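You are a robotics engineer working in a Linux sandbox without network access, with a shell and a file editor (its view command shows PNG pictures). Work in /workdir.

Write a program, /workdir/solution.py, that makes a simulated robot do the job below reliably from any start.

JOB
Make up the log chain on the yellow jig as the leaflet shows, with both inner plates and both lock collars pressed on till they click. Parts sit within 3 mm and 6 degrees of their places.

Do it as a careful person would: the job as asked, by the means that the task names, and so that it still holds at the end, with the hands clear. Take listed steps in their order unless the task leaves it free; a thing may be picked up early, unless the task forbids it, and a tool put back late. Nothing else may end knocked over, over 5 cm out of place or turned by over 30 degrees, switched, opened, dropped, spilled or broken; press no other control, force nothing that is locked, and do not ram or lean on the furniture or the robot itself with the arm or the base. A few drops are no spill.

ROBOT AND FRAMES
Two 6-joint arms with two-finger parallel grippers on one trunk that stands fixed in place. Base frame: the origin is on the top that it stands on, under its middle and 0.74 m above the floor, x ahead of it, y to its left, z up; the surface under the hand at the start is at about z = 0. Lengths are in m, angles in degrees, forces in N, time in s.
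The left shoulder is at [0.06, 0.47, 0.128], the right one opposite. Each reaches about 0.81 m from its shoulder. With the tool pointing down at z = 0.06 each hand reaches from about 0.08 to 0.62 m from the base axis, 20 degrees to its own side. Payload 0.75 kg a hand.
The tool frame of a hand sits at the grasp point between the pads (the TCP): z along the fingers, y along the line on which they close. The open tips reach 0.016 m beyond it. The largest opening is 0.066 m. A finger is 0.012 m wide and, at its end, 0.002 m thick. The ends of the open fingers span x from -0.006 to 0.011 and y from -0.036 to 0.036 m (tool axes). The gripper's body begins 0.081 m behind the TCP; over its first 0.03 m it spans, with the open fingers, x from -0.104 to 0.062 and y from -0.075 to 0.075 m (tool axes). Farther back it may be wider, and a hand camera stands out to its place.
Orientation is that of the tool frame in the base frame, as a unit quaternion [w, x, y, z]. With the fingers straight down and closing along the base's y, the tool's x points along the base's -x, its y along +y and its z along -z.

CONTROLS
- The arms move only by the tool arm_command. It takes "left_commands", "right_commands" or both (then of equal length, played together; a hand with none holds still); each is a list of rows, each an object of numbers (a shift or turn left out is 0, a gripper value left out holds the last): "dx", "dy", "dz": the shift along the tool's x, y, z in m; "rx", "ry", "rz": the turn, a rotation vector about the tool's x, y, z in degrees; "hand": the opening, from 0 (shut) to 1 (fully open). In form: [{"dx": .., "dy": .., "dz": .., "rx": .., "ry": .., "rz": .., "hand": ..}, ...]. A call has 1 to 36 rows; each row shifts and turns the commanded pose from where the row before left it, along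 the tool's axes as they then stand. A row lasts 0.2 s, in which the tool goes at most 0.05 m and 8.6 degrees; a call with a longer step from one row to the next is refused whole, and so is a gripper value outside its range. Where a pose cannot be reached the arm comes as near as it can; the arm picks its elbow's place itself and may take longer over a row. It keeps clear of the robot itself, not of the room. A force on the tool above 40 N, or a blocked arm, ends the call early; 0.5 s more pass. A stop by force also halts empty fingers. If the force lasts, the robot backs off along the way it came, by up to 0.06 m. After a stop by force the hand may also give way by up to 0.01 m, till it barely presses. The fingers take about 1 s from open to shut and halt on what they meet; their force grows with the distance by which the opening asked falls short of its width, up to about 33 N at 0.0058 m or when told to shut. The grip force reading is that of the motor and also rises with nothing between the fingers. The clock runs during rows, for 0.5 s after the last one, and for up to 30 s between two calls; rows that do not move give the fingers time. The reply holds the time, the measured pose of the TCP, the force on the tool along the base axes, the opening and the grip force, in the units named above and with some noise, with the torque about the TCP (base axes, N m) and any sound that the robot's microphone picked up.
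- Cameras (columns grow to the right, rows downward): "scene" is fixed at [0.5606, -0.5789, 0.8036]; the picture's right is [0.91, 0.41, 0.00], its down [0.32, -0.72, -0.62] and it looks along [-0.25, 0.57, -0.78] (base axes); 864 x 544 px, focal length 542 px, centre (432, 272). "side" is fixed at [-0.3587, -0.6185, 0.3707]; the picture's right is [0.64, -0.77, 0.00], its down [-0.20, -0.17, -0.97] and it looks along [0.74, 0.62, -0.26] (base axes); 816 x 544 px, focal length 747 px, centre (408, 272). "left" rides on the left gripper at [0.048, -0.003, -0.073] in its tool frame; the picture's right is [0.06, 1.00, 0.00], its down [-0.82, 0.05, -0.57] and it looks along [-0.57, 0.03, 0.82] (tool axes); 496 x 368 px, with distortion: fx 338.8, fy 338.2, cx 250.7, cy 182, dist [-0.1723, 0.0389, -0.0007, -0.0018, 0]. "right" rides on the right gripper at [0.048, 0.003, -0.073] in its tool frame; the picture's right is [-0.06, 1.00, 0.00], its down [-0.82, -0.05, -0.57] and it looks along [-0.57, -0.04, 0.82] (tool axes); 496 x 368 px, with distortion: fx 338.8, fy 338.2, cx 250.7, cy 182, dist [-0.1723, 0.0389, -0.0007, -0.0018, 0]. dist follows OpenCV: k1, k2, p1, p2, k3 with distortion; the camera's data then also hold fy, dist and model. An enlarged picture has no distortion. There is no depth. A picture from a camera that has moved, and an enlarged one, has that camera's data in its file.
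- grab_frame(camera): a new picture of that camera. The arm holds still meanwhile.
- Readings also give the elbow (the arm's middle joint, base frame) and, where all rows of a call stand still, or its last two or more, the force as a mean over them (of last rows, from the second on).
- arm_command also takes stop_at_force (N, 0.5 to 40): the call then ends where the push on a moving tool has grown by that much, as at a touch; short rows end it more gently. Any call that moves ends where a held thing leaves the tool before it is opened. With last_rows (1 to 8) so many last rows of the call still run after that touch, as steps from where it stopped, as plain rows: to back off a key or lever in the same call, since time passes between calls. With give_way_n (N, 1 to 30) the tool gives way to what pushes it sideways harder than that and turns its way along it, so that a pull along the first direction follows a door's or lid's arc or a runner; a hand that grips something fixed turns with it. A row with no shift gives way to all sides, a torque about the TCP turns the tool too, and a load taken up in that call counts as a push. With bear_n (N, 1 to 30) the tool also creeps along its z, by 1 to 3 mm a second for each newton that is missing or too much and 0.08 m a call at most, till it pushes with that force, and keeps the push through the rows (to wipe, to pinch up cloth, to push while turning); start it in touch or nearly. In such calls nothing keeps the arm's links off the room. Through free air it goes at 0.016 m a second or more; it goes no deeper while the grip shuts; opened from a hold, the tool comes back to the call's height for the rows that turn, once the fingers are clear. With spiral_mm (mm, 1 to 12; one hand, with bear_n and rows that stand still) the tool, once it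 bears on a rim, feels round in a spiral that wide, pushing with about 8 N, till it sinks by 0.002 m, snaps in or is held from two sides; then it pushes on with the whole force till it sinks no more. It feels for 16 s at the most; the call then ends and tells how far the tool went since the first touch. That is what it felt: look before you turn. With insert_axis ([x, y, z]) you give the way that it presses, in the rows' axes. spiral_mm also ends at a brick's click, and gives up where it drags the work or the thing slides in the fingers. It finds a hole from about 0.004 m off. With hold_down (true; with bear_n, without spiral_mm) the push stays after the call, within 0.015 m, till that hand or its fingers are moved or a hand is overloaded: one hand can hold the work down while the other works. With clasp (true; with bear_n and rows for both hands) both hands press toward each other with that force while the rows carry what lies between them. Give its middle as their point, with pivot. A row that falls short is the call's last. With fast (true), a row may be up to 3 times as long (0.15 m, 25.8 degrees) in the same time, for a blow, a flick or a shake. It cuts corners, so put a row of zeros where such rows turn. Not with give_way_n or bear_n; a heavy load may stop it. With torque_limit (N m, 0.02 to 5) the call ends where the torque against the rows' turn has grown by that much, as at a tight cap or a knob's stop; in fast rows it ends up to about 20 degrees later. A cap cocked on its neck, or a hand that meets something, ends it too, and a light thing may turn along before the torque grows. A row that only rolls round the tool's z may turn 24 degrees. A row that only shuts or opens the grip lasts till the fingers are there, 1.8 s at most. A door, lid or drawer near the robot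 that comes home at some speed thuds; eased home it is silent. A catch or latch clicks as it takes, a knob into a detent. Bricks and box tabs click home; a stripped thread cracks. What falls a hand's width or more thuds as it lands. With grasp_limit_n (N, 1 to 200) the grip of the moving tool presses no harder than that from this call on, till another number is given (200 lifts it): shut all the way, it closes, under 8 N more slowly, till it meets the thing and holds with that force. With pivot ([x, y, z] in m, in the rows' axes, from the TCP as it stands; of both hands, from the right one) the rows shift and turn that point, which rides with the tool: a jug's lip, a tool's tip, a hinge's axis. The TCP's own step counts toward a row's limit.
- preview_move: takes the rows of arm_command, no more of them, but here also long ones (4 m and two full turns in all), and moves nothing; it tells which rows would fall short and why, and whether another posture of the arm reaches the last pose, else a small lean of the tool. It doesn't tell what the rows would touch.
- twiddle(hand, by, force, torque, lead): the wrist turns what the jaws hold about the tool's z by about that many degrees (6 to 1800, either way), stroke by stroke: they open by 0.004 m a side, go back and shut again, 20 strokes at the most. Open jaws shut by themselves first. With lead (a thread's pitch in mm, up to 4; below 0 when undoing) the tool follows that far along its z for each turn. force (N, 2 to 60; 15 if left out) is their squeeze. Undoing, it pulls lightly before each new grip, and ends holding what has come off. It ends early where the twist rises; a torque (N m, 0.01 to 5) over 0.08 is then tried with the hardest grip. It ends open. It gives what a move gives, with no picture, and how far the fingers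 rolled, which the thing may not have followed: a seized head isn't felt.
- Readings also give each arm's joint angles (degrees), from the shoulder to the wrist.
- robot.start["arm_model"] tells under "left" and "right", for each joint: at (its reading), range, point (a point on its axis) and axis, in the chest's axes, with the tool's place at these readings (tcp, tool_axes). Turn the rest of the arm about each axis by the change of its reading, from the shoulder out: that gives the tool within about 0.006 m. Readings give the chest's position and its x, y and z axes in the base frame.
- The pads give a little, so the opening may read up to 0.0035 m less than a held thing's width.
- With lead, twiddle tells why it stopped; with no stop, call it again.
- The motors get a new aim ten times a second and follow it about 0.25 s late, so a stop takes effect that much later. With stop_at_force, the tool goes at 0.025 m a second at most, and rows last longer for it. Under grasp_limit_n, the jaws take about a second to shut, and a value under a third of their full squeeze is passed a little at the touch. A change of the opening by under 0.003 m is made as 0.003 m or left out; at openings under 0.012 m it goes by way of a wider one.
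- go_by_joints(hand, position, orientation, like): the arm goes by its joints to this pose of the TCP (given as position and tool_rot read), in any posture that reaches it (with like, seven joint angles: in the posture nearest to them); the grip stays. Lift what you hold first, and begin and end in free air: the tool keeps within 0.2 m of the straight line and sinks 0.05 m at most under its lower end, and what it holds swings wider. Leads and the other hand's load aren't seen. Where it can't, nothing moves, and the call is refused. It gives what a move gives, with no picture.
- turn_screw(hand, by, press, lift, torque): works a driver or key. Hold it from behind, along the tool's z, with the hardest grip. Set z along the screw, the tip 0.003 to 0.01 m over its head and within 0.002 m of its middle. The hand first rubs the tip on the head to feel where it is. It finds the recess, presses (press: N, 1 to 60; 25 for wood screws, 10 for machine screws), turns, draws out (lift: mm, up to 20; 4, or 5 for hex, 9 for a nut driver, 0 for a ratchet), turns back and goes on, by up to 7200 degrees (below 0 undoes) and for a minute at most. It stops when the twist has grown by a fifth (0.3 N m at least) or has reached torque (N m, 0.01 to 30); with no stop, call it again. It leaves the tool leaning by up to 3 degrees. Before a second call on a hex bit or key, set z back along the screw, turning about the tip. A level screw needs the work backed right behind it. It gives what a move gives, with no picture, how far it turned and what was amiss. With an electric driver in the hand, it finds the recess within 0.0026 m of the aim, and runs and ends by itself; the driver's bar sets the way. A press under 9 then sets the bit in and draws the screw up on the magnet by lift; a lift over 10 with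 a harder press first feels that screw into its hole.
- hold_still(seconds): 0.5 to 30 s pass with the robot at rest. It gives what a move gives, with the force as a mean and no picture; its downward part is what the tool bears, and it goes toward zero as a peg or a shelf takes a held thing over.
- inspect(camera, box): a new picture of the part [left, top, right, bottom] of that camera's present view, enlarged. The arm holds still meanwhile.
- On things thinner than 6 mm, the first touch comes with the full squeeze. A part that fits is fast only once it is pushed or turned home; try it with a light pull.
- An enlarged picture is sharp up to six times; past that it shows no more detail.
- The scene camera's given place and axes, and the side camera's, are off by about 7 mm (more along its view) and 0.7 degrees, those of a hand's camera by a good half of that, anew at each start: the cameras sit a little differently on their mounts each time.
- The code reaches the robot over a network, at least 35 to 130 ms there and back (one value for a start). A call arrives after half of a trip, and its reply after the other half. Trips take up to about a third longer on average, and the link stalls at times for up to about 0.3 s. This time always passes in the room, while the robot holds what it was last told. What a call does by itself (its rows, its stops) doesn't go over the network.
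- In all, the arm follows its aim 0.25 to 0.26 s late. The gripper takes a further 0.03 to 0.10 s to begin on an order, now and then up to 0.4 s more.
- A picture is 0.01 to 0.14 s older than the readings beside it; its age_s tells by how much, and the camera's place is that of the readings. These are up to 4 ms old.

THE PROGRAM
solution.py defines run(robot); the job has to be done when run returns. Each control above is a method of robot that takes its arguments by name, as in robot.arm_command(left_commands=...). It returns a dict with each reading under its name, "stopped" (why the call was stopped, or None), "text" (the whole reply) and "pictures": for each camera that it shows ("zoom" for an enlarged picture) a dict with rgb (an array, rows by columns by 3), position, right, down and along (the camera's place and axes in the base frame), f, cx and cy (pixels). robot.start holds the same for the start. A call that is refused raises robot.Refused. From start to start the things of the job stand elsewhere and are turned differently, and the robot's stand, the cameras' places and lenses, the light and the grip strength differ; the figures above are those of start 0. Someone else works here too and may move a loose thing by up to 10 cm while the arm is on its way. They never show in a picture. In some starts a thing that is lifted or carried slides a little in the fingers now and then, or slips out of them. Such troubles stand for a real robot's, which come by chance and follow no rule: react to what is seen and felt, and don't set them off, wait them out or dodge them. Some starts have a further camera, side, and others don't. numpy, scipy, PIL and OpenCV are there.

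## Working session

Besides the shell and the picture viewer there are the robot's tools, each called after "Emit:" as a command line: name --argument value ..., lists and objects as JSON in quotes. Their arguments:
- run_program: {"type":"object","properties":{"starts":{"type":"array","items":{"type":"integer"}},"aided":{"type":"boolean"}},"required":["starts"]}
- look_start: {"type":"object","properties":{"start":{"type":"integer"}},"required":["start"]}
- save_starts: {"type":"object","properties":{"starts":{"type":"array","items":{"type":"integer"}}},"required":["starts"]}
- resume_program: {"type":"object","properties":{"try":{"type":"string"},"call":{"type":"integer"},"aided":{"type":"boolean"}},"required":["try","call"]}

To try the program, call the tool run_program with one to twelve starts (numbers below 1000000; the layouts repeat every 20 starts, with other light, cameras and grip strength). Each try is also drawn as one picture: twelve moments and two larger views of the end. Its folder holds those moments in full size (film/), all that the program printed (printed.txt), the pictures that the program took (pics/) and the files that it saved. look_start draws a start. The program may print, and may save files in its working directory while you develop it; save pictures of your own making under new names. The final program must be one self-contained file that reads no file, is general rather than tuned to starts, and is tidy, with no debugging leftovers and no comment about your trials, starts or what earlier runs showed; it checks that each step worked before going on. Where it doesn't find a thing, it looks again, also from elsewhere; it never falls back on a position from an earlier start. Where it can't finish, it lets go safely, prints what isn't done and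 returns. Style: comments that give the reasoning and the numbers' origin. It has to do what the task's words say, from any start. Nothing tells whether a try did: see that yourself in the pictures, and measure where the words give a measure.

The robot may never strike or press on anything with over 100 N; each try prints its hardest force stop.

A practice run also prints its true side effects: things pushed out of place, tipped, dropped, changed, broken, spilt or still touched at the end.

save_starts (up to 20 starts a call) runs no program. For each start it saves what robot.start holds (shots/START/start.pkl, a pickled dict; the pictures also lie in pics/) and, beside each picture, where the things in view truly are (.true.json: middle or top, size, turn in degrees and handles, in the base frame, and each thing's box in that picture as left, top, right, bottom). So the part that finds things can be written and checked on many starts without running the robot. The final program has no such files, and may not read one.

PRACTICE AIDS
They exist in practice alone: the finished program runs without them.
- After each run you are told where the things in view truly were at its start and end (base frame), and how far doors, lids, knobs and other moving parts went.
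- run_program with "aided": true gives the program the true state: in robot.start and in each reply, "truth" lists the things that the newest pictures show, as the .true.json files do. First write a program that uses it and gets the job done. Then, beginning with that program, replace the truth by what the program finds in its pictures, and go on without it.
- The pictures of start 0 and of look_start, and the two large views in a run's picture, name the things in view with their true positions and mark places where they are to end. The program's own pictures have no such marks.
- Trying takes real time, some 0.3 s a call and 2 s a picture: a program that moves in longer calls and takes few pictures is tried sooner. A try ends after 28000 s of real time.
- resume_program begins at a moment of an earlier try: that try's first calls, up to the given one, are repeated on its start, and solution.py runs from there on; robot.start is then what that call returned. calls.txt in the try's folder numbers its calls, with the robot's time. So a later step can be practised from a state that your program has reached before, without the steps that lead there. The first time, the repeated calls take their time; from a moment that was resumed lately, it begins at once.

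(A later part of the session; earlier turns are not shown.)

```bash
cd /workdir && cat src/f_find.py src/d_parts.py
```

```text
class Thing(Body):
    """A part or fixture that pictures have shown."""

    def __init__(self, kind, at):
        super().__init__(kind.shape, at)
        self.kind = kind
        self.score, self.evidence = 0.0, 0.0     # of its best picture (1 more if close), and summed over all
        self.sight = Z                           # the way to the camera that last saw it closely
        self.failed_grips, self.relays = [], 0   # the tool's poses from its middle; how often it was laid down

    @property
    def middle(self):
        return self.placed(self.kind.centre)

    def rating(self, view, scene):
        """From 0 to 1: how well a view bears it out, by edges and by tint."""
        support, visible = view.support(self, scene)
        return support * min(1, visible / 0.6) * min(1, self.tint_share([view], scene) / 0.5)

    def tint_share(self, views, scene):
        if not self.kind.tint:
            return 1.0
        tinted = []
        for view in views:
            face = self.placed(self.kind.face)
            seen = view.holds(view.project(face))
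            for other in [*scene, *view.blinds]:
                seen &= other is self or ~other.hides(face, view.eye)
            tinted += list(view.tinted(view.colours(face), self.kind.tint)[seen])
        return np.mean(tinted) if tinted else 0.0

    def align(self, view, scene):
        """Fit it to a view from a first guess that may be off by two steps of the search."""
        step = self.kind.step * view.f / np.linalg.norm(self.middle - view.eye)      # in pixels
        prior = sureness([4, 4, 3], [0.5, 0.5, 5]) if lean_of(self.pose) < DEG else sureness(4, 7)
        fit([view], scene, {self: prior}, [self], [reach for reach in (24, 12) if reach < 4 * step] + [7, 4, 3])

    def neighbours(self, scene):
        """The bodies that it touches, as far as pictures can tell."""
        points = self.placed(self.shape.cloud)
        return [other for other in scene if other is not self and other.distance(points, 3.5) < 3.5]

    def slide(self, eye, z):
        """Move it along the line of sight till its lowest point is so high."""
        ray = eye - self.middle
        self.pose = pose(ray / ray[2] * (z - lowest([self]))) @ self.pose

    def refit(self, view, scene):
        """Fit it closely and return how credible the result is. Distance is what one picture
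        tells worst, so it is set on the table or a rail if it comes to lie near that height."""
        fit([view], scene, {self: sureness(3, 5)}, [self], (6, 4, 3))
        free, credit = self.pose, view.support(self, scene)[0]
        # What leans, or lies above the table, needs something to rest on, unless it is on its side.
        credit -= 0.15 * (lean_of(free) < 75 * DEG and not self.neighbours(scene))
        height = min(RESTS[:2], key=lambda z: abs(z - free[2, 3]))
        if lean_of(free) < 15 * DEG and abs(height - free[2, 3]) < 5:
            # The top is what the picture has shown best, so that stays on its line of sight.
            top = self.kind.face.mean(axis=0)
            self.pose = levelled(free @ pose(top), height + top[2], view.eye) @ pose(-top)
            fit([view], scene, {self: level_sureness(2, 3)}, [self], (5, 3))
            # With fewer freedoms the fit catches fewer edges by chance.
            level = view.support(self, scene)[0] + 0.06 - 0.15 * bool(height and not self.neighbours(scene))
            if level > credit:
                return level
        self.pose = free
        if lowest([self]) < 4:
            self.slide(view.eye, 0)
        return credit

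    def come_to_rest(self, view, scene):
        """Fit it closely. A flat part's tilt and height have false optima, so unless the first
        fit is good (true ones rate over 0.65) it is tried in all other stances too."""
        best, found, starts = self.refit(view, scene), self.pose, []
        if best > 0.7:
            return
        sight = (view.eye - self.middle) / (view.eye - self.middle)[2]
        for z in (-10, -5, 5, 10):
            self.pose = pose(sight * z) @ found
            if lowest([self]) > -2:
                starts.append((1, self.pose))
        for stance in self.kind.stances(True, [heading(found[:3, 0]) / DEG]):
            middle = carry(stance, self.kind.centre)
            self.pose = pose(view.eye + sight * (middle[2] - view.eye[2]) - middle) @ stance
            if lowest([self]) < 1 or self.neighbours(scene):
                fit([view], scene, {self: sureness(3, 5)}, [self], (24, 10))
                starts.append((view.support(self, scene)[0], self.pose))
        for _, self.pose in sorted(starts, key=lambda start: -start[0])[:9]:
            if (credit := self.refit(view, scene)) > best + 0.04:
                best, found = credit, self.pose
        self.pose = found

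    def find_over(self, view, scene, snags):
        """Fit it in its place, a little over it or in one of the poses in which it may
        have caught. Returns its rating."""
        place = self.pose
        best, found = 0.3, place
        caught = [(height, sureness([1, 1, 2], [3, 3, 2])) for height in (0, 5, 10, 18, 26)]
        for height, prior in [(0, level_sureness(1, 2)), *caught]:
            self.pose = lifted(place, height)
            fit([view], scene, {self: prior}, [self], (12, 6, 4))
            if (rating := self.rating(view, scene)) > best + 0.05:
                best, found = rating, self.pose
        # Farther off it needs clearly the better rating, as some of so many poses fit by chance.
        needed = max(best + 0.12, 0.45)
        for snag in [None, *snags]:
            if best >= 0.6:
                break
            if snag is None:
                self.pose = found
                self.come_to_rest(view, scene)
            else:
                self.pose = snag
                fit([view], scene, {self: sureness(3, 5)}, [self], (24, 12, 6, 4))
            if (rating := self.rating(view, scene)) > needed:
                best, found, needed = rating, self.pose, rating
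        self.pose = found
        return best


def find_yellow_bar(view, yaws):
    """Where a level bar of the jig's size covers the most yellow, or None."""
    corner, step = np.array([0, -450.0]), 3
    image, seen = view.from_above(corner, (200, 300), JIG_TOP, step)
    if not seen.any():
        return None
    yellow = np.log((image[..., :2].mean(axis=2) + 8) / (image[..., 2] + 8))
    # By this measure the jig is 0.3 to 0.5 yellower than the wood.
    yellow = (np.clip((yellow - np.median(yellow[seen]) - 0.17) / 0.1, -1, 1) * seen).astype(np.float32)
    best, found = 0.25, None
    for yaw in yaws:
        outline = carry(pose(rotation=Z * yaw), JIG.corners[:4])[:, 1::-1] / step + 50
        bar = cv2.fillConvexPoly(np.zeros((101, 101), np.float32), (outline * 16).astype(np.int32), 1, 8, 4)
        cover = cv2.filter2D(yellow, -1, bar, borderType=cv2.BORDER_CONSTANT) / bar.sum()
        if cover.max() > best:
            best, cell = cover.max(), np.unravel_index(cover.argmax(), cover.shape)
            found = pose([*(corner + step * np.array(cell)), 0], Z * yaw)
    return found


def find_jig(view, known=None):
    """The jig's pose as this view has it, and the fit's information; None if it isn't seen.
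    Its y axis points away from the robot."""
    yaws = heading(known[:3, 0]) + np.arange(-9, 10, 3) * DEG if known is not None else np.arange(-180, 0, 3) * DEG
    rough = find_yellow_bar(view, yaws)
    best, found = 0.55, None
    # A camera that isn't calibrated yet may be 5 % nearer or farther than it reads.
    for scale in (0, 0.05, -0.05) if rough is not None else ():
        jig = Body(JIG, pose((rough[:3, 3] - view.eye) * scale) @ rough)
        information = fit([view], [jig], {jig: sureness(20, 5)}, reaches=(20, 12, 6, 3))
        support, visible = view.support(jig, [])
        if support > best and visible > 0.35:
            best, found = support, (jig.pose, information)
        if best > 0.72:
            break
    return found


def find_fingers(view, starts):
    """The same for the fingers in their own hand's camera, trying from these shifts."""
    fingers = view.blinds.pop()
    assumed, best, found = fingers.pose, 0.55, None
    for shift in starts:
        fingers.pose = assumed @ pose(shift)
        information = fit([view], [fingers], {fingers: sureness(4, 0.5)}, reaches=(12, 6, 3))
        support = view.support(fingers, [])[0]
        if support > best:
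            best, found = support, (fingers.pose, information)
    fingers.pose = found[0] if found else assumed
    view.blinds.append(fingers)
    return found


def find_fixtures(kind, views, area, jig, scene):
    """The fixtures of a kind, as all the views together show them. The rails and the stand are
    screwed down square to the jig; a leaflet faces the robot, give or take 6 degrees."""
    yaws = range(84, 97, 2) if kind is LEAFLET else range(0, kind.period, 90)
    stances = [pose(rotation=Z * (heading(jig.pose[:3, 0]) + yaw * DEG)) for yaw in yaws]
    guesses = []
    for view in views:
        for at in Sweep(view, view.footprint(area, 120), kind.step, 1.6 * kind.shape.reach).candidates(kind, stances, 4, jig):
            if all(np.abs(at - guess.pose).max() > 4 for guess in guesses):
                guesses.append(Thing(kind, at))
    for guess in guesses:
        near = [view for view in views if view.support(guess, [])[1] > 0.15]
        fit(near, [guess], {guess: level_sureness(6, 2)}, reaches=(12, 7, 4, 3))
        total, weight = 0, 0.15
        for view in near:
            # Far from the jig the views disagree by a mm or two, so each may shift it a little.
            own = Body(kind.shape, guess.pose)
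            fit([view], [own], {own: level_sureness(1.5, 0.4)}, reaches=(4, 3))
            support, visible = view.support(own, scene)
            visible *= min(1, 350 / np.linalg.norm(guess.middle - view.eye)) ** 3
            total, weight = total + support * visible, weight + visible
        guess.score = total / weight * guess.tint_share(near, scene) ** 2
    found = []
    for guess in sorted(guesses, key=lambda guess: -guess.score):
        if guess.score > 0.33 and all(apart(guess.middle, other.middle) > 1.4 * kind.radius for other in found):
            found.append(guess)
    return found[:kind.count]


def find_parts(view, area, known, scene, close=False, fallen=None):
    """The parts that a view shows in an area, best first. Those known already need less
    proof; so does the kind that has fallen, which is also looked for in more stances."""
    sweeps = {step: Sweep(view, area, step, 26 * step) for step in {kind.step for kind in PARTS}}
    guesses = {Thing(part.kind, part.pose): 0.1 for part in known}
    for kind in PARTS:
        count = kind.count + (6 if kind is fallen else 2)
        for at in sweeps[kind.step].candidates(kind, kind.stances(kind is fallen), count, scene[0]):
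            guesses[Thing(kind, at)] = 0.06 * (kind is fallen)
    view.claimed[:] = 0
    for body in scene:
        # A part that lies on the chain has many edges in common with those below it.
        view.claim(body, scene + known, 1 if body.shape in (kind.shape for kind in FIXTURES) else 0.15)
    for guess in guesses:
        guess.align(view, scene)
        guess.score = guess.rating(view, scene)
    found = []
    for guess in sorted(guesses, key=lambda guess: -guess.score - guesses[guess]):
        if guess.score > 0.25:
            guess.score = guess.rating(view, scene + found)
        if close and guess.score + guesses[guess] > 0.4:
            guess.come_to_rest(view, scene + found + [part for part in known if apart(part.middle, guess.middle) > 20])
            guess.score = guess.rating(view, scene + found)
        # True parts mostly rate 0.6 to 0.9, chance fits under 0.47.
        if guess.score + guesses[guess] > 0.5:
            found.append(guess)
            view.claim(guess, scene + found)
    return found

# Sizes of the kit, measured in enlarged pictures. Each part's frame has its
# origin in the middle of its underside, x along its length and z up.
HALF_PITCH, PLATE_RADIUS, PLATE = 33.0, 15.8, 4.0
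ENDS = (-HALF_PITCH, HALF_PITCH)
OUTLINE = stadium(HALF_PITCH, PLATE_RADIUS)
SPUR_TIP = 39.8
SPUR = np.array([[22, PLATE_RADIUS], [5, SPUR_TIP], [-5, SPUR_TIP], [-22, PLATE_RADIUS]])
JIG_TOP, RIB_TOP, PAD_TOP, PEG_TOP, RAIL_TOP = 12.0, 15.7, 16.3, 42.6, 12.0
PIN_RADIUS, PIN_TOP, BUSH_RADIUS, BUSH_TOP = 5.45, 57.0, 8.2, 35.0
SHIM_TOP = 2.0


def plate_shape(bore=0):
    return Shape().slab(OUTLINE, 0, PLATE, [(x, 0, bore) for x in ENDS] if bore else ())


def link_shape(radius, top, bevel, bore=0):
    link = plate_shape(bore)
    for x in ENDS:
        link.turned(x, radius, PLATE, top, bevel, 0, bore, bevel)
    return link


def jig_shape():
    jig = Shape().slab(rectangle(-134.4, 134.4, -35.5, 35.5), 0, JIG_TOP)
    for side in (-1, 1):
        jig.slab(rectangle(side * 50.4, side * 119.5, -18.5, 18.5), JIG_TOP, PAD_TOP)
        jig.slab(rectangle(-41.5, 41.5, side * 17.3, side * 21.5), JIG_TOP, RIB_TOP)
        jig.turned(side * 3 * HALF_PITCH, 5.35, PAD_TOP, PEG_TOP, 2)
        for y in (-27, 27):
            jig.loop(circle(side * 125, y, 3.5), JIG_TOP + 1)
    return jig


def rails_shape(length, apart):
    rails = Shape()
    for y in (-apart / 2, apart / 2):
        rails.slab(rectangle(-length / 2, length / 2, y - 4, y + 4), 0, RAIL_TOP)
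        for x in (5 - length / 2, length / 2 - 5):
            rails.loop(circle(x, y, 3.5), RAIL_TOP + 1)
    return rails


def leaflet_shape():
    face = np.array([[0, -210, 0], [0, 210, 0], [193, 210, 265], [193, -210, 265], [0, -210, 0]], float)
    return Shape().solid(np.vstack([face[:4], face[2:4] * (1, 1, 0)])).edge(face)


def stand_shape():
    """A block that holds another job's tools upright: an arbor, a drill and a thumb screw."""
    stand = Shape().slab(rectangle(-20, 130, -20, 20), 0, 35).turned(110, 9, 35, 41, 0.5)
    stand.turned(0, 12, 35, 58, 0.5).turned(0, 16.5, 58, 63.5, 0.5).turned(0, 8, 63.5, 116, 0.5).loop(circle(0, 0, 4), 116)
    return stand.solid(np.vstack([raised(circle(60, 0, 3, 4), z) for z in (35, 114)]))


class Hold:
    """Two opposite sides of a part that the fingertips can pinch: the point midway between
    their top edges, how far apart and how high they are, and how unwelcome the hold is. Its axes
    are the part's, rolled about x. A round one can be pinched from any side, the others only along y."""

    def __init__(self, top, width, height, is_round=False, cost=0.0, roll=0):
        self.top, self.width, self.height = np.array(top, float), width, height
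        self.is_round, self.cost = is_round, cost
        self.pose = pose(top, X * roll * DEG)


class Kind:
    """A sort of thing to look for. `period` is the turn in degrees after which it looks the
    same (0 if round), and `face` holds points of its top, where its tint is judged. `leans` are turns
    about its x and y with which it often leans on something, `falls` further ones after a fall."""

    def __init__(self, name, count, shape, period, face=(), tint=None, holds=(), leans=(), falls=()):
        self.name, self.count, self.shape, self.period = name, count, shape, period
        self.face, self.tint, self.holds, self.leans, self.falls = np.array(face), tint, holds, leans, falls
        self.centre = (shape.corners.min(axis=0) + shape.corners.max(axis=0)) / 2 * Z
        self.radius = np.linalg.norm(shape.corners[:, :2], axis=1).max()
        self.holes = [(x, 0, 0) for x in (ENDS if period else (0,))]
        self.step = 1.25 if self.radius < 20 else 2.5 if self.radius < 100 else 3.5      # of the search's grid

    def turns(self):
        """The turns about its axis after which it fits the same place again."""
        return [pose(rotation=Z * yaw * DEG) for yaw in range(0, 360, self.period or 15)]

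    def stances(self, fallen=False, yaws=None):
        """Poses over the origin in which it may rest: level, or leaning on a rail or the like.
        One that has fallen may also lie on the jig, on the chain or on its side."""
        yaws = yaws or np.arange(0, self.period or 1, min(6, 120 * self.step / self.radius))
        heights = RESTS if fallen else RESTS[:2] if self.leans else RESTS[:1]
        found = [pose(Z * z, Z * yaw * DEG) for yaw in yaws for z in heights]
        for lean, yaw in itertools.product(self.leans + self.falls * fallen, yaws if self.period else range(0, 360, 20)):
            at = self.grounded(turn(Z * yaw * DEG) @ turn(np.array([*lean, 0]) * DEG))
            found += [lifted(at, z) for z in RESTS[:1 + fallen]]
        return found

    def grounded(self, rotation):
        """The pose over the origin in which it touches the table when turned so."""
        at = pose(-rotation @ self.centre, rotation)
        return lifted(at, -lowest([Body(self.shape, at)]))


def rolls(*degrees):
    return tuple((side * angle, 0) for angle in degrees for side in (-1, 1))


def slopes(*degrees):
    return tuple(lean[::-1] for lean in rolls(*degrees))


def ring_kind(name, count, tint, radius, height, bore, bevel, leans=(), falls=(25, 90)):
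    return Kind(name, count, Shape().turned(0, radius, 0, height, bevel, bevel, bore, bevel), 0,
                raised(circle(0, 0, (radius + bore) / 2, 16), height), tint,
                [Hold(Z * height, 2 * radius, height, is_round=True)], rolls(*leans)[::2], rolls(*falls)[::2])


def link_kind(name, count, radius, top, bevel, bore=0):
    """A link is taken by one of its pins or by its plate."""
    by_a_pin = [Hold((x, 0, top), 2 * radius, top - PLATE, is_round=True) for x in ENDS]
    return Kind(name, count, link_shape(radius, top, bevel, bore), 180, PLATE_FACE, STEEL, by_a_pin + PLATE_HOLDS,
                falls=slopes(10, 20) + rolls(12, 27, 101, 123))


# Tints against the wood (see View.tinted), each about twice as wide as what pictures show.
STEEL, BRASS = ((-0.3, 0.05), (-0.5, 0.05)), ((-0.12, 0.25), (0.06, 2))
PAPER = ((-0.3, -0.035), (-0.5, -0.1))
RED, BLUE = ((0.25, 2), (-0.4, 0.3)), ((-2, -0.22), (-2, -0.25))
PLATE_FACE = raised(np.array(list(itertools.product(np.linspace(-20, 20, 7), (-9, 0, 9)))), PLATE)
PLATE_HOLDS = [Hold((x, 0, PLATE), 2 * PLATE_RADIUS, PLATE) for x in (0, -10, 10, -20, 20)]
# The spur plate is taken from its back to the spur's tip, or else beside the spur.
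SPUR_HOLDS = [Hold((0, (SPUR_TIP - PLATE_RADIUS) / 2, PLATE), SPUR_TIP + PLATE_RADIUS, PLATE),
              *(Hold((x, 0, PLATE), 2 * PLATE_RADIUS, PLATE) for x in (-30, 30))]
# A plate that has fallen may stand on its long edge. Then it is taken by its faces.
BY_THE_FACES = [Hold((0, y, PLATE / 2), PLATE, 2 * PLATE_RADIUS, cost=2, roll=-90 * np.sign(y))
                for y in (-PLATE_RADIUS, PLATE_RADIUS, SPUR_TIP)]
# What a part may come to lie on: the table, the jig or a rail, a link's plate, the rollers, the bushes.
RESTS = (0, JIG_TOP, 18, 46, 53)

PIN_LINK = link_kind("pin link", 1, PIN_RADIUS, PIN_TOP, 1.5)
BUSH_LINK = link_kind("bush link", 2, BUSH_RADIUS, BUSH_TOP, 0.6, 5.9)
ROLLER = ring_kind("roller", 4, STEEL, 14, 26, 9, 1)
# With one end on a rail a plate slopes by up to 14 degrees, with one side on it by twice that.
INNER_PLATE = Kind("inner plate", 2, plate_shape(8.75), 180, PLATE_FACE, STEEL, PLATE_HOLDS + BY_THE_FACES[:2],
                   slopes(13) + rolls(27), slopes(26) + rolls(14, 42, 58, 74) + rolls(90)[1:])
SHIM = ring_kind("shim", 2, BRASS, 12.5, SHIM_TOP, 6, 0.6, leans=(18, 35, 52), falls=(68,))
SPUR_PLATE = Kind("spur plate", 1, plate_shape(5.9).slab(SPUR, 0, PLATE), 360, PLATE_FACE, RED,
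                  SPUR_HOLDS + BY_THE_FACES[::2], slopes(13), slopes(26) + rolls(14, 27, 42, 58, 74) + rolls(90)[1:])
COLLAR = ring_kind("lock collar", 2, BLUE, 10.6, 11, 5.8, 1)
PARTS = (PIN_LINK, BUSH_LINK, ROLLER, INNER_PLATE, SHIM, SPUR_PLATE, COLLAR)

JIG = jig_shape()
LEAFLET = Kind("leaflet", 2, leaflet_shape(), 360, [(3.5, y, 5) for y in range(-200, 201, 20)], PAPER)
FIXTURES = (LEAFLET, Kind("shim rails", 1, rails_shape(110, 15), 180),
            Kind("plate rails", 1, rails_shape(240, 66), 180), Kind("tool stand", 1, stand_shape(), 360))

PINCH = np.array([4.0, 0, 16])           # midway between the fingertips, in the tool frame
TIP_HALF_WIDTH, TIP_THICKNESS, OPENING = 5.0, 1.6, 66.0


@functools.lru_cache(maxsize=256)
def finger_shape(gap):
    """Both fingers in the tool frame: wedges, measured at the tip and 35 mm behind it."""
    tip = np.array([[9.1, 0, 16], [-1, 0, 16], [-1, TIP_THICKNESS, 16], [9.1, TIP_THICKNESS, 16]]) + Y * gap / 2
    middle = np.array([[15.7, 3.8, -19], [-13.8, 3.5, -19], [-14.3, 17, -19], [16, 17.3, -19]]) + Y * gap / 2
    fingers = Shape()
    for mirror in ((1, 1, 1), (1, -1, 1)):
        fingers.solid(np.vstack([tip, 2 * middle - tip]) * mirror).edge(np.vstack([tip, tip[:1]]) * mirror)
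        for line in zip(tip * mirror, middle * mirror):
            fingers.edge(line)
    return fingers


def fingertip_height(tool, gap):
    """How high the lowest inner corner of the fingertips is."""
    return carry(tool, PINCH)[2] - abs(tool[2, 0]) * TIP_HALF_WIDTH - abs(tool[2, 1]) * gap / 2


def palm_shape():
    """The gripper's body, as the robot's description gives it, and the camera's housing."""
    body = np.array(list(itertools.product(np.linspace(-104, 62, 7), np.linspace(-75, 75, 6), (-81, -140))))
    camera = np.array(list(itertools.product((30, 55, 80), (-25, 0, 25), (-62, -110))), float)
    return Shape().solid(body).solid(camera)


PALM = palm_shape()


def hand_at(tool, gap):
    return [Body(finger_shape(round(gap, 1)), tool), Body(PALM, tool)]


def block(outline, top):
    return Body(Shape().solid(np.vstack([raised(outline, z) for z in (0, top)])), pose())
```

```bash
cd /workdir && cat src/h_plan.py
```

```text
class Slot:
    """A part's place in the chain. `seat` gives its pose from the parts below as they now lie.
    It comes straight down from the height `entry` and has to pass over a rim at each of
    `rims`, being at most `play` off; `lead` is the hole that meets its rim first, if one does.
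    At the height `floor` the fingertips land. Once there, a picture should show it no more than
    `aside` off and `aslant` tilted: about twice what pictures make of parts that are home."""

    def __init__(self, kind, seat, entry, rims, play, floor=0.0, lead=None, pressed=False, aside=2.5, aslant=6 * DEG):
        self.kind, self.seat, self.entry, self.rims = kind, seat, entry, rims
        self.play, self.floor, self.lead, self.pressed = play, floor, lead, pressed
        self.aside, self.aslant = aside, aslant
        self.unpressed, self.failed_presses = None, []     # the part while it waits for its click
        self.descents = 0                                  # how often a part has been lowered into it

    def snags(self):
        """Poses in which a part may stick on its way down: level, or hanging askew by one hole."""
        seat = self.seat()
        askew = [pose(hole, Z * swing * DEG) @ pose(rotation=-Y * np.sign(hole[0]) * 13 * DEG) @ pose(np.negative(hole))
                 for swing in (0, -9, 9, -18, 18) for hole in self.kind.holes if self.kind.period]
        for change, height in itertools.product([pose(), *askew], np.arange(self.entry - seat[2, 3], 0, -6)):
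            yield lifted(seat, height) @ change


def leaflet_steps(bench):
    """The slots of each step in turn, made once the step before is done."""
    def on(body, x, z):
        return lambda: levelled(body.pose @ pose(X * x), z)

    def between_pin_and_peg(side):
        def seat():
            pin, peg = pin_link.placed(X * side * HALF_PITCH), bench.jig.placed(X * side * 3 * HALF_PITCH)
            return levelled(pose((pin + peg) / 2, Z * heading(side * (peg - pin))), PAD_TOP)
        return seat

    pins, bushes = JIG_TOP + PIN_TOP, PAD_TOP + BUSH_TOP
    # The first two steps are done over if the chain has had to be taken apart.
    for _ in range(3):
        yield [Slot(PIN_LINK, on(bench.jig, 0, JIG_TOP), PAD_TOP, [PAD_TOP], 1.3, RIB_TOP, aslant=1.2 * DEG)]
        pin_link = bench.chain[0]
        yield [Slot(BUSH_LINK, between_pin_and_peg(side), pins, [pins, PEG_TOP], 2.0, PAD_TOP, -side * HALF_PITCH * X)
               for side in (-1, 1)]
        if bench.chain:
            break
    else:
        raise Setback("the bush links don't go on")
    bush_links = bench.chain[1:3]
    yield [Slot(ROLLER, on(link, x, PAD_TOP + PLATE), pins, [bushes], 2.4) for link in bush_links for x in ENDS]
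    yield [Slot(INNER_PLATE, on(link, 0, bushes - PLATE), pins, [bushes], 1.1, pressed=True, aside=1.5) for link in bush_links]
    yield [Slot(SHIM, on(pin_link, x, bushes), pins, [pins], 2.5, bushes) for x in ENDS]
    # The spur lies along its plate's y, and the chain's y points away from the robot.
    yield [Slot(SPUR_PLATE, on(pin_link, 0, bushes + SHIM_TOP), pins, [pins], 1.9)]
    yield [Slot(COLLAR, on(pin_link, x, bushes + SHIM_TOP + PLATE), pins, [pins], 2.5, pressed=True) for x in ENDS]


# Plans are ranked by a cost; 1 is about as bad as the tool leaning 20 degrees.
Grip = namedtuple("Grip", "cost arm part hold tool gap")
Placing = namedtuple("Placing", "cost slot spin")
Spot = namedtuple("Spot", "cost tool")
Draw = namedtuple("Draw", "cost arm tool gap shift")
RELAY = 3.5                              # the cost of laying a part down to take it anew
STEEPEST = 33 * DEG                      # beyond this lean the gripper's body nears the table
RELEASE = 7                              # mm by which the fingers open to let go
CATCH = 1.0                              # mm above its seat at which a push fit holds a part till it clicks
PRESSING_GAP = 14                        # the fingertips stand on a collar's face, on either side of its pin


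def posture_cost(arm, tool, rise):
    """What speaks against the arm holding this pose and coming down to it from so much higher."""
    if -tool[2, 2] < math.cos(STEEPEST):
        return math.inf
    low = arm.joints(tool)
    high = None if low is None else arm.joints(lifted(tool, rise))
    if high is None or abs(high[5] - low[5]) > 1:
        return math.inf
    stretch = max(0, 46 * DEG - min(low[2], high[2])) / (14 * DEG)
    return (lean_of(tool) / (20 * DEG)) ** 2 + stretch ** 2 + 0.03 * low[5] ** 2 + 0.1 * abs(low[3])


def crowding_cost(room, tool, gap, floor, heights=(0,)):
    """The fingers come within about 1 mm of where they are sent; 6 mm of room is plenty."""
    clearance = min(room.clearance(hand_at(lifted(tool, height), gap), 6, floor) for height in heights)
    return (6 - clearance) ** 2 / 8 if clearance > 0.8 else math.inf


def tried_before(tool, failures):
    """How many of these poses lie within 8 mm and 20 degrees of one."""
    return sum(np.abs(six(inverse(failed) @ tool) / np.repeat((8, 20 * DEG), 3)).max() < 1 for failed in failures)


def grip_pose(part, hold, yaw, tilt, offset, depth):
    """The tool's pose for a hold: turned and tilted against the part, shifted along its
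    side, and with the fingertips so deep under its top, as far as the table lets them."""
    rotation = turn(Z * yaw * DEG) @ DOWN @ turn(Y * tilt * DEG)
    # Tilted fingertips reach the deepest with one corner, so that is brought nearer the
    # middle. Coming more from the side than from the top, they have to reach past it.
    aim = PINCH + X * (offset - np.clip(tilt / 12, -1, 1) * (3.5 if hold.height == SHIM_TOP else 2.5))
    aim -= Z * max(0, abs(tilt) - 30) / 6
    tool = pose(rotation=rotation) @ pose(-aim)
    tool = part.pose @ hold.pose @ lifted(tool, -depth - fingertip_height(tool, hold.width))
    return lifted(tool, max(0, -fingertip_height(tool, hold.width)))


def grip_choices(kind):
    """Ways to take a part, as arguments for grip_pose with the room left at each side, and their cost."""
    for hold in kind.holds:
        thin = hold.height < 6
        # Thin parts are held best with the tips below their underside; thick ones must be able to stand free.
        depths = {hold.height + 3: 0, hold.height: 0.3} if thin else {min(12, hold.height - 3): 0}
        for yaw, tilt, offset, depth, margin in itertools.product(
                range(0, 360, 15 if hold.is_round else 180), (0, -10, 10, -20, 20, -30, 30, -45, 45, -60, 60, -73, 73),
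                (0, -4, 4) if hold.is_round else (0,), depths, (5, 2.5)):
            cost = hold.cost + min(3, (tilt / (18 if thin else 30)) ** 2) + 0.3 * abs(offset) + depths[depth] + (margin < 5)
            # Where tilted fingertips meet a thin part with their raised side, they ride up over it.
            cost += 3 * (thin and tilt * offset > 0)
            # Held at over 60 degrees, a part can only just be set down on the right side of its tipping point.
            cost += 3 * (abs(tilt) > 60)
            # A part whose weight hangs beside the line between the fingertips swings round it.
            cost += abs(hold.top @ turn(Z * yaw * DEG)[:, 0]) / 11
            yield cost, hold, (yaw, tilt, offset, depth), margin


def best_placing(arm, in_hand, hold, slots, room):
    """The best slot, and turn in it, for a part that lies so in this hand; None if there is none."""
    options = []
    for slot in slots:
        seat = slot.seat()
        for spin in slot.kind.turns():
            tool = seat @ spin @ inverse(in_hand)
            cost = posture_cost(arm, tool, slot.entry + 5 + RUN_UP - seat[2, 3])
            if slot.lead is not None:
                # A touch far from the fingertips tips the part in them, most easily round the line between them.
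                lever = carry(inverse(tool) @ seat, slot.lead) - carry(in_hand, hold.top)
                cost += math.hypot(lever[0] / 14, lever[1] / 30)
            options.append((cost, slot, spin, tool))
    best = Placing(math.inf, None, None)
    for cost, slot, spin, tool in sorted(options, key=lambda option: option[0]):
        if cost >= best.cost:
            break
        tips = fingertip_height(tool, hold.width)
        drop = max(0, slot.floor - tips)
        cost += (drop / 4) ** 2 + crowding_cost(room, lifted(tool, drop), hold.width + RELEASE, tips + drop)
        if cost < best.cost:
            best = Placing(cost, slot, spin)
    return best if best.slot else None


def best_grip(bench, arms, parts, slots, relay=RELAY, limit=20, but=()):
    """The cheapest way for one of the arms to take one of the parts, counting what it
    then costs to bring it into one of the slots; None if there is none under the limit."""
    rooms = {part: bench.room([part, *but]) for part in parts}
    pairs = [(arm, part) for arm in arms for part in parts if apart(part.middle, arm.linkage.shoulder) < 720]
    best, onward = Grip(limit, *[None] * 5), {}
    for choice_cost, hold, how, margin in sorted(grip_choices(parts[0].kind), key=lambda choice: choice[0]):
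        if choice_cost >= best.cost:
            break
        for arm, part in pairs:
            tool, gap = grip_pose(part, hold, *how), hold.width + 2 * margin
            cost = choice_cost + posture_cost(arm, tool, 20 + RUN_UP)
            cost += 2 * tried_before(pose(-part.middle) @ tool, part.failed_grips)
            if cost >= best.cost:
                continue
            in_hand = inverse(tool) @ part.pose
            key = (arm, part, hold, *in_hand[:3, 0 if part.kind.period else 2:].round(1).ravel())
            if key not in onward:
                placing = best_placing(arm, in_hand, hold, slots, rooms[part])
                onward[key] = min(placing.cost if placing else math.inf, relay + part.relays)
            cost += onward[key]
            if cost < best.cost:
                cost += crowding_cost(rooms[part], tool, gap, fingertip_height(tool, hold.width), (0, 10))
            if cost < best.cost:
                best = Grip(cost, arm, part, hold, tool, gap)
    return best if best.arm else None


def best_press(bench, slot):
    """The arm, and its tool's pose, that best set both fingertips on the part in a slot."""
    part, room = slot.unpressed, bench.room(bench.chain)
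    top = Hold(Z * part.shape.corners[:, 2].max(), PRESSING_GAP, 0)
    seated, options = Body(part.shape, slot.seat()), []
    for arm, yaw, tilt in itertools.product(bench.arms, range(0, 360, 15), (0, -10, 10, -20, 20)):
        tool = grip_pose(seated, top, yaw, tilt, 0, -CATCH)
        cost = posture_cost(arm, tool, 30 + RUN_UP) + 2 * tried_before(tool, slot.failed_presses)
        if cost < math.inf:
            options.append((cost + crowding_cost(room, tool, PRESSING_GAP, 0), arm, tool))
    cost, arm, tool = min(options, key=lambda option: option[0], default=(math.inf, None, None))
    if cost == math.inf:
        raise Setback("no hand can get at it to press")
    return arm, tool


def strain(arm, point):
    """A rough cost of working at a point: an upright tool reaches 560 mm, and the waist has its limit."""
    way = point - arm.linkage.shoulder
    return (max(0, math.hypot(*way[:2]) - 520) / 40) ** 2 + max(0, -arm.outward * heading(way) - 70 * DEG) / (3 * DEG)


def drawing_ways(bench, room, part):
    """Shifts that draw a part on to the bare table without running it into anything: the cost of
    taking it from there, the shift, and how far the part sinks on the way."""
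    touching = min(room.clearance([part]), 0) - 1
    for angle, length in itertools.product(range(0, 360, 30), (25, 50, 75)):
        shift = turn(Z * angle * DEG) @ X * length
        end = pose(shift) @ part.pose
        laid = Thing(part.kind, lifted(end, -lowest([part])) if is_toppled(part) else levelled(end, 0))
        if room.clearance([laid]) > 3 and all(room.clearance([Body(part.shape, pose(shift * share) @ part.pose)]) > touching
                                              for share in np.arange(5, length, 10) / length):
            grip = best_grip(bench, bench.arms, [laid], [], limit=12, but=[part])
            yield (grip.cost if grip else 12) + (20 - room.clearance([laid])) / 8 + length / 60, shift, part.middle[2] - laid.middle[2]


def is_toppled(part):
    return lean_of(part.pose) > 60 * DEG


def best_draw(bench, part):
    """How to set both fingertips on a part that can't be taken, and draw it to where it can."""
    room, cloud = bench.room([part]), part.placed(part.shape.cloud)
    top = cloud[cloud[:, 2] > cloud[:, 2].max() - 1] if is_toppled(part) else part.placed(part.kind.face)
    touch = Hold(top.mean(axis=0), PRESSING_GAP if part.kind.period else 2 * part.kind.radius - 7, 0)
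    tools = [grip_pose(Body(part.shape, pose()), touch, yaw, tilt, 0, 0) for yaw in range(0, 360, 15) for tilt in range(-30, 31, 10)]
    best = Draw(math.inf, *[None] * 4)
    for way_cost, shift, sinking in sorted(drawing_ways(bench, room, part), key=lambda way: way[0]):
        for arm, tool in itertools.product(bench.arms, tools):
            path = [pose((shift - Z * sinking) * share) @ tool for share in (0, 0.25, 0.5, 1)]
            cost = way_cost + max(posture_cost(arm, at, 20 + RUN_UP) for at in path[::3]) if way_cost < best.cost else math.inf
            if cost < best.cost:
                cost += max(crowding_cost(room, at, touch.width, fingertip_height(at, touch.width) + sinking) for at in path)
                best = min(best, Draw(cost, arm, tool, touch.width, shift), key=lambda draw: draw.cost)
    if not best.arm:
        raise Setback("no hand can get at it")
    return best


def laying_poses(arm, place):
    """Tool poses that lay the held part over a place, as level as the tool's lean allows, and their cost."""
    part = arm.held
    for yaw in range(0, 360, 20):
        level = pose(rotation=Z * yaw * DEG) @ inverse(arm.in_hand)
        lean = math.acos(np.clip(-level[2, 2], -1, 1))
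        for rest in {max(0, lean - most * DEG) for most in (15, 31)}:
            tool = pose(rotation=unit(np.cross(Z, level[:3, 2])) * rest) @ level
            bodies = [Body(part.shape, tool @ arm.in_hand), hand_at(tool, arm.gap)[0]]
            tool = pose(place - bodies[0].placed(part.kind.centre) * (1, 1, 0) - Z * lowest(bodies)) @ tool
            yield posture_cost(arm, tool, 40) + (rest / (20 * DEG)) ** 2, tool


def best_spot(bench, arm, slots, shun=()):
    """Where to lay the held part down so that it can be brought into one of the
    slots from there or, without slots, just out of the way of the parts to shun."""
    room, part, here = bench.room(), arm.held, arm.tool()[:3, 3]
    takers = {taker: min(strain(taker, slot.seat()[:3, 3]) for slot in slots) for taker in bench.arms} if slots else {arm: 0}
    places = [np.array([x, y, 0.0]) for x in np.arange(120, 520, 12) for y in np.arange(-300, 400, 20)]
    guesses = [strain(arm, place) + min(strain(taker, place) + takers[taker] for taker in takers) + apart(place, here) / 400
               for place in places]
    best, tried = Spot(math.inf, None), 0
    for i in np.argsort(guesses):
        place = places[i]
        if tried >= 8 and best.tool is not None or tried > 60:
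            break
        if np.linalg.norm(room.cloud[:, :2] - place[:2], axis=1).min() < 27 or any(apart(place, other.middle) < 120 for other in shun):
            continue
        for cost, tool in sorted(laying_poses(arm, place), key=lambda option: option[0]):
            laid = Thing(part.kind, levelled(tool @ arm.in_hand, 0))
            if cost < best.cost and room.clearance([laid], 11) >= 11:
                cost += crowding_cost(room, tool, arm.gap + RELEASE + 3, 0) + apart(place, here) / 400
                if cost < best.cost:
                    tried += 1
                    if slots:
                        grip = best_grip(bench, bench.arms, [laid], slots, relay=8, limit=min(12, best.cost - cost))
                        cost += grip.cost if grip else math.inf
                    best = min(best, Spot(cost, tool), key=lambda spot: spot.cost)
                    break
    if best.tool is None:
        raise Setback("there is no free spot on the table")
    return best.tool
```

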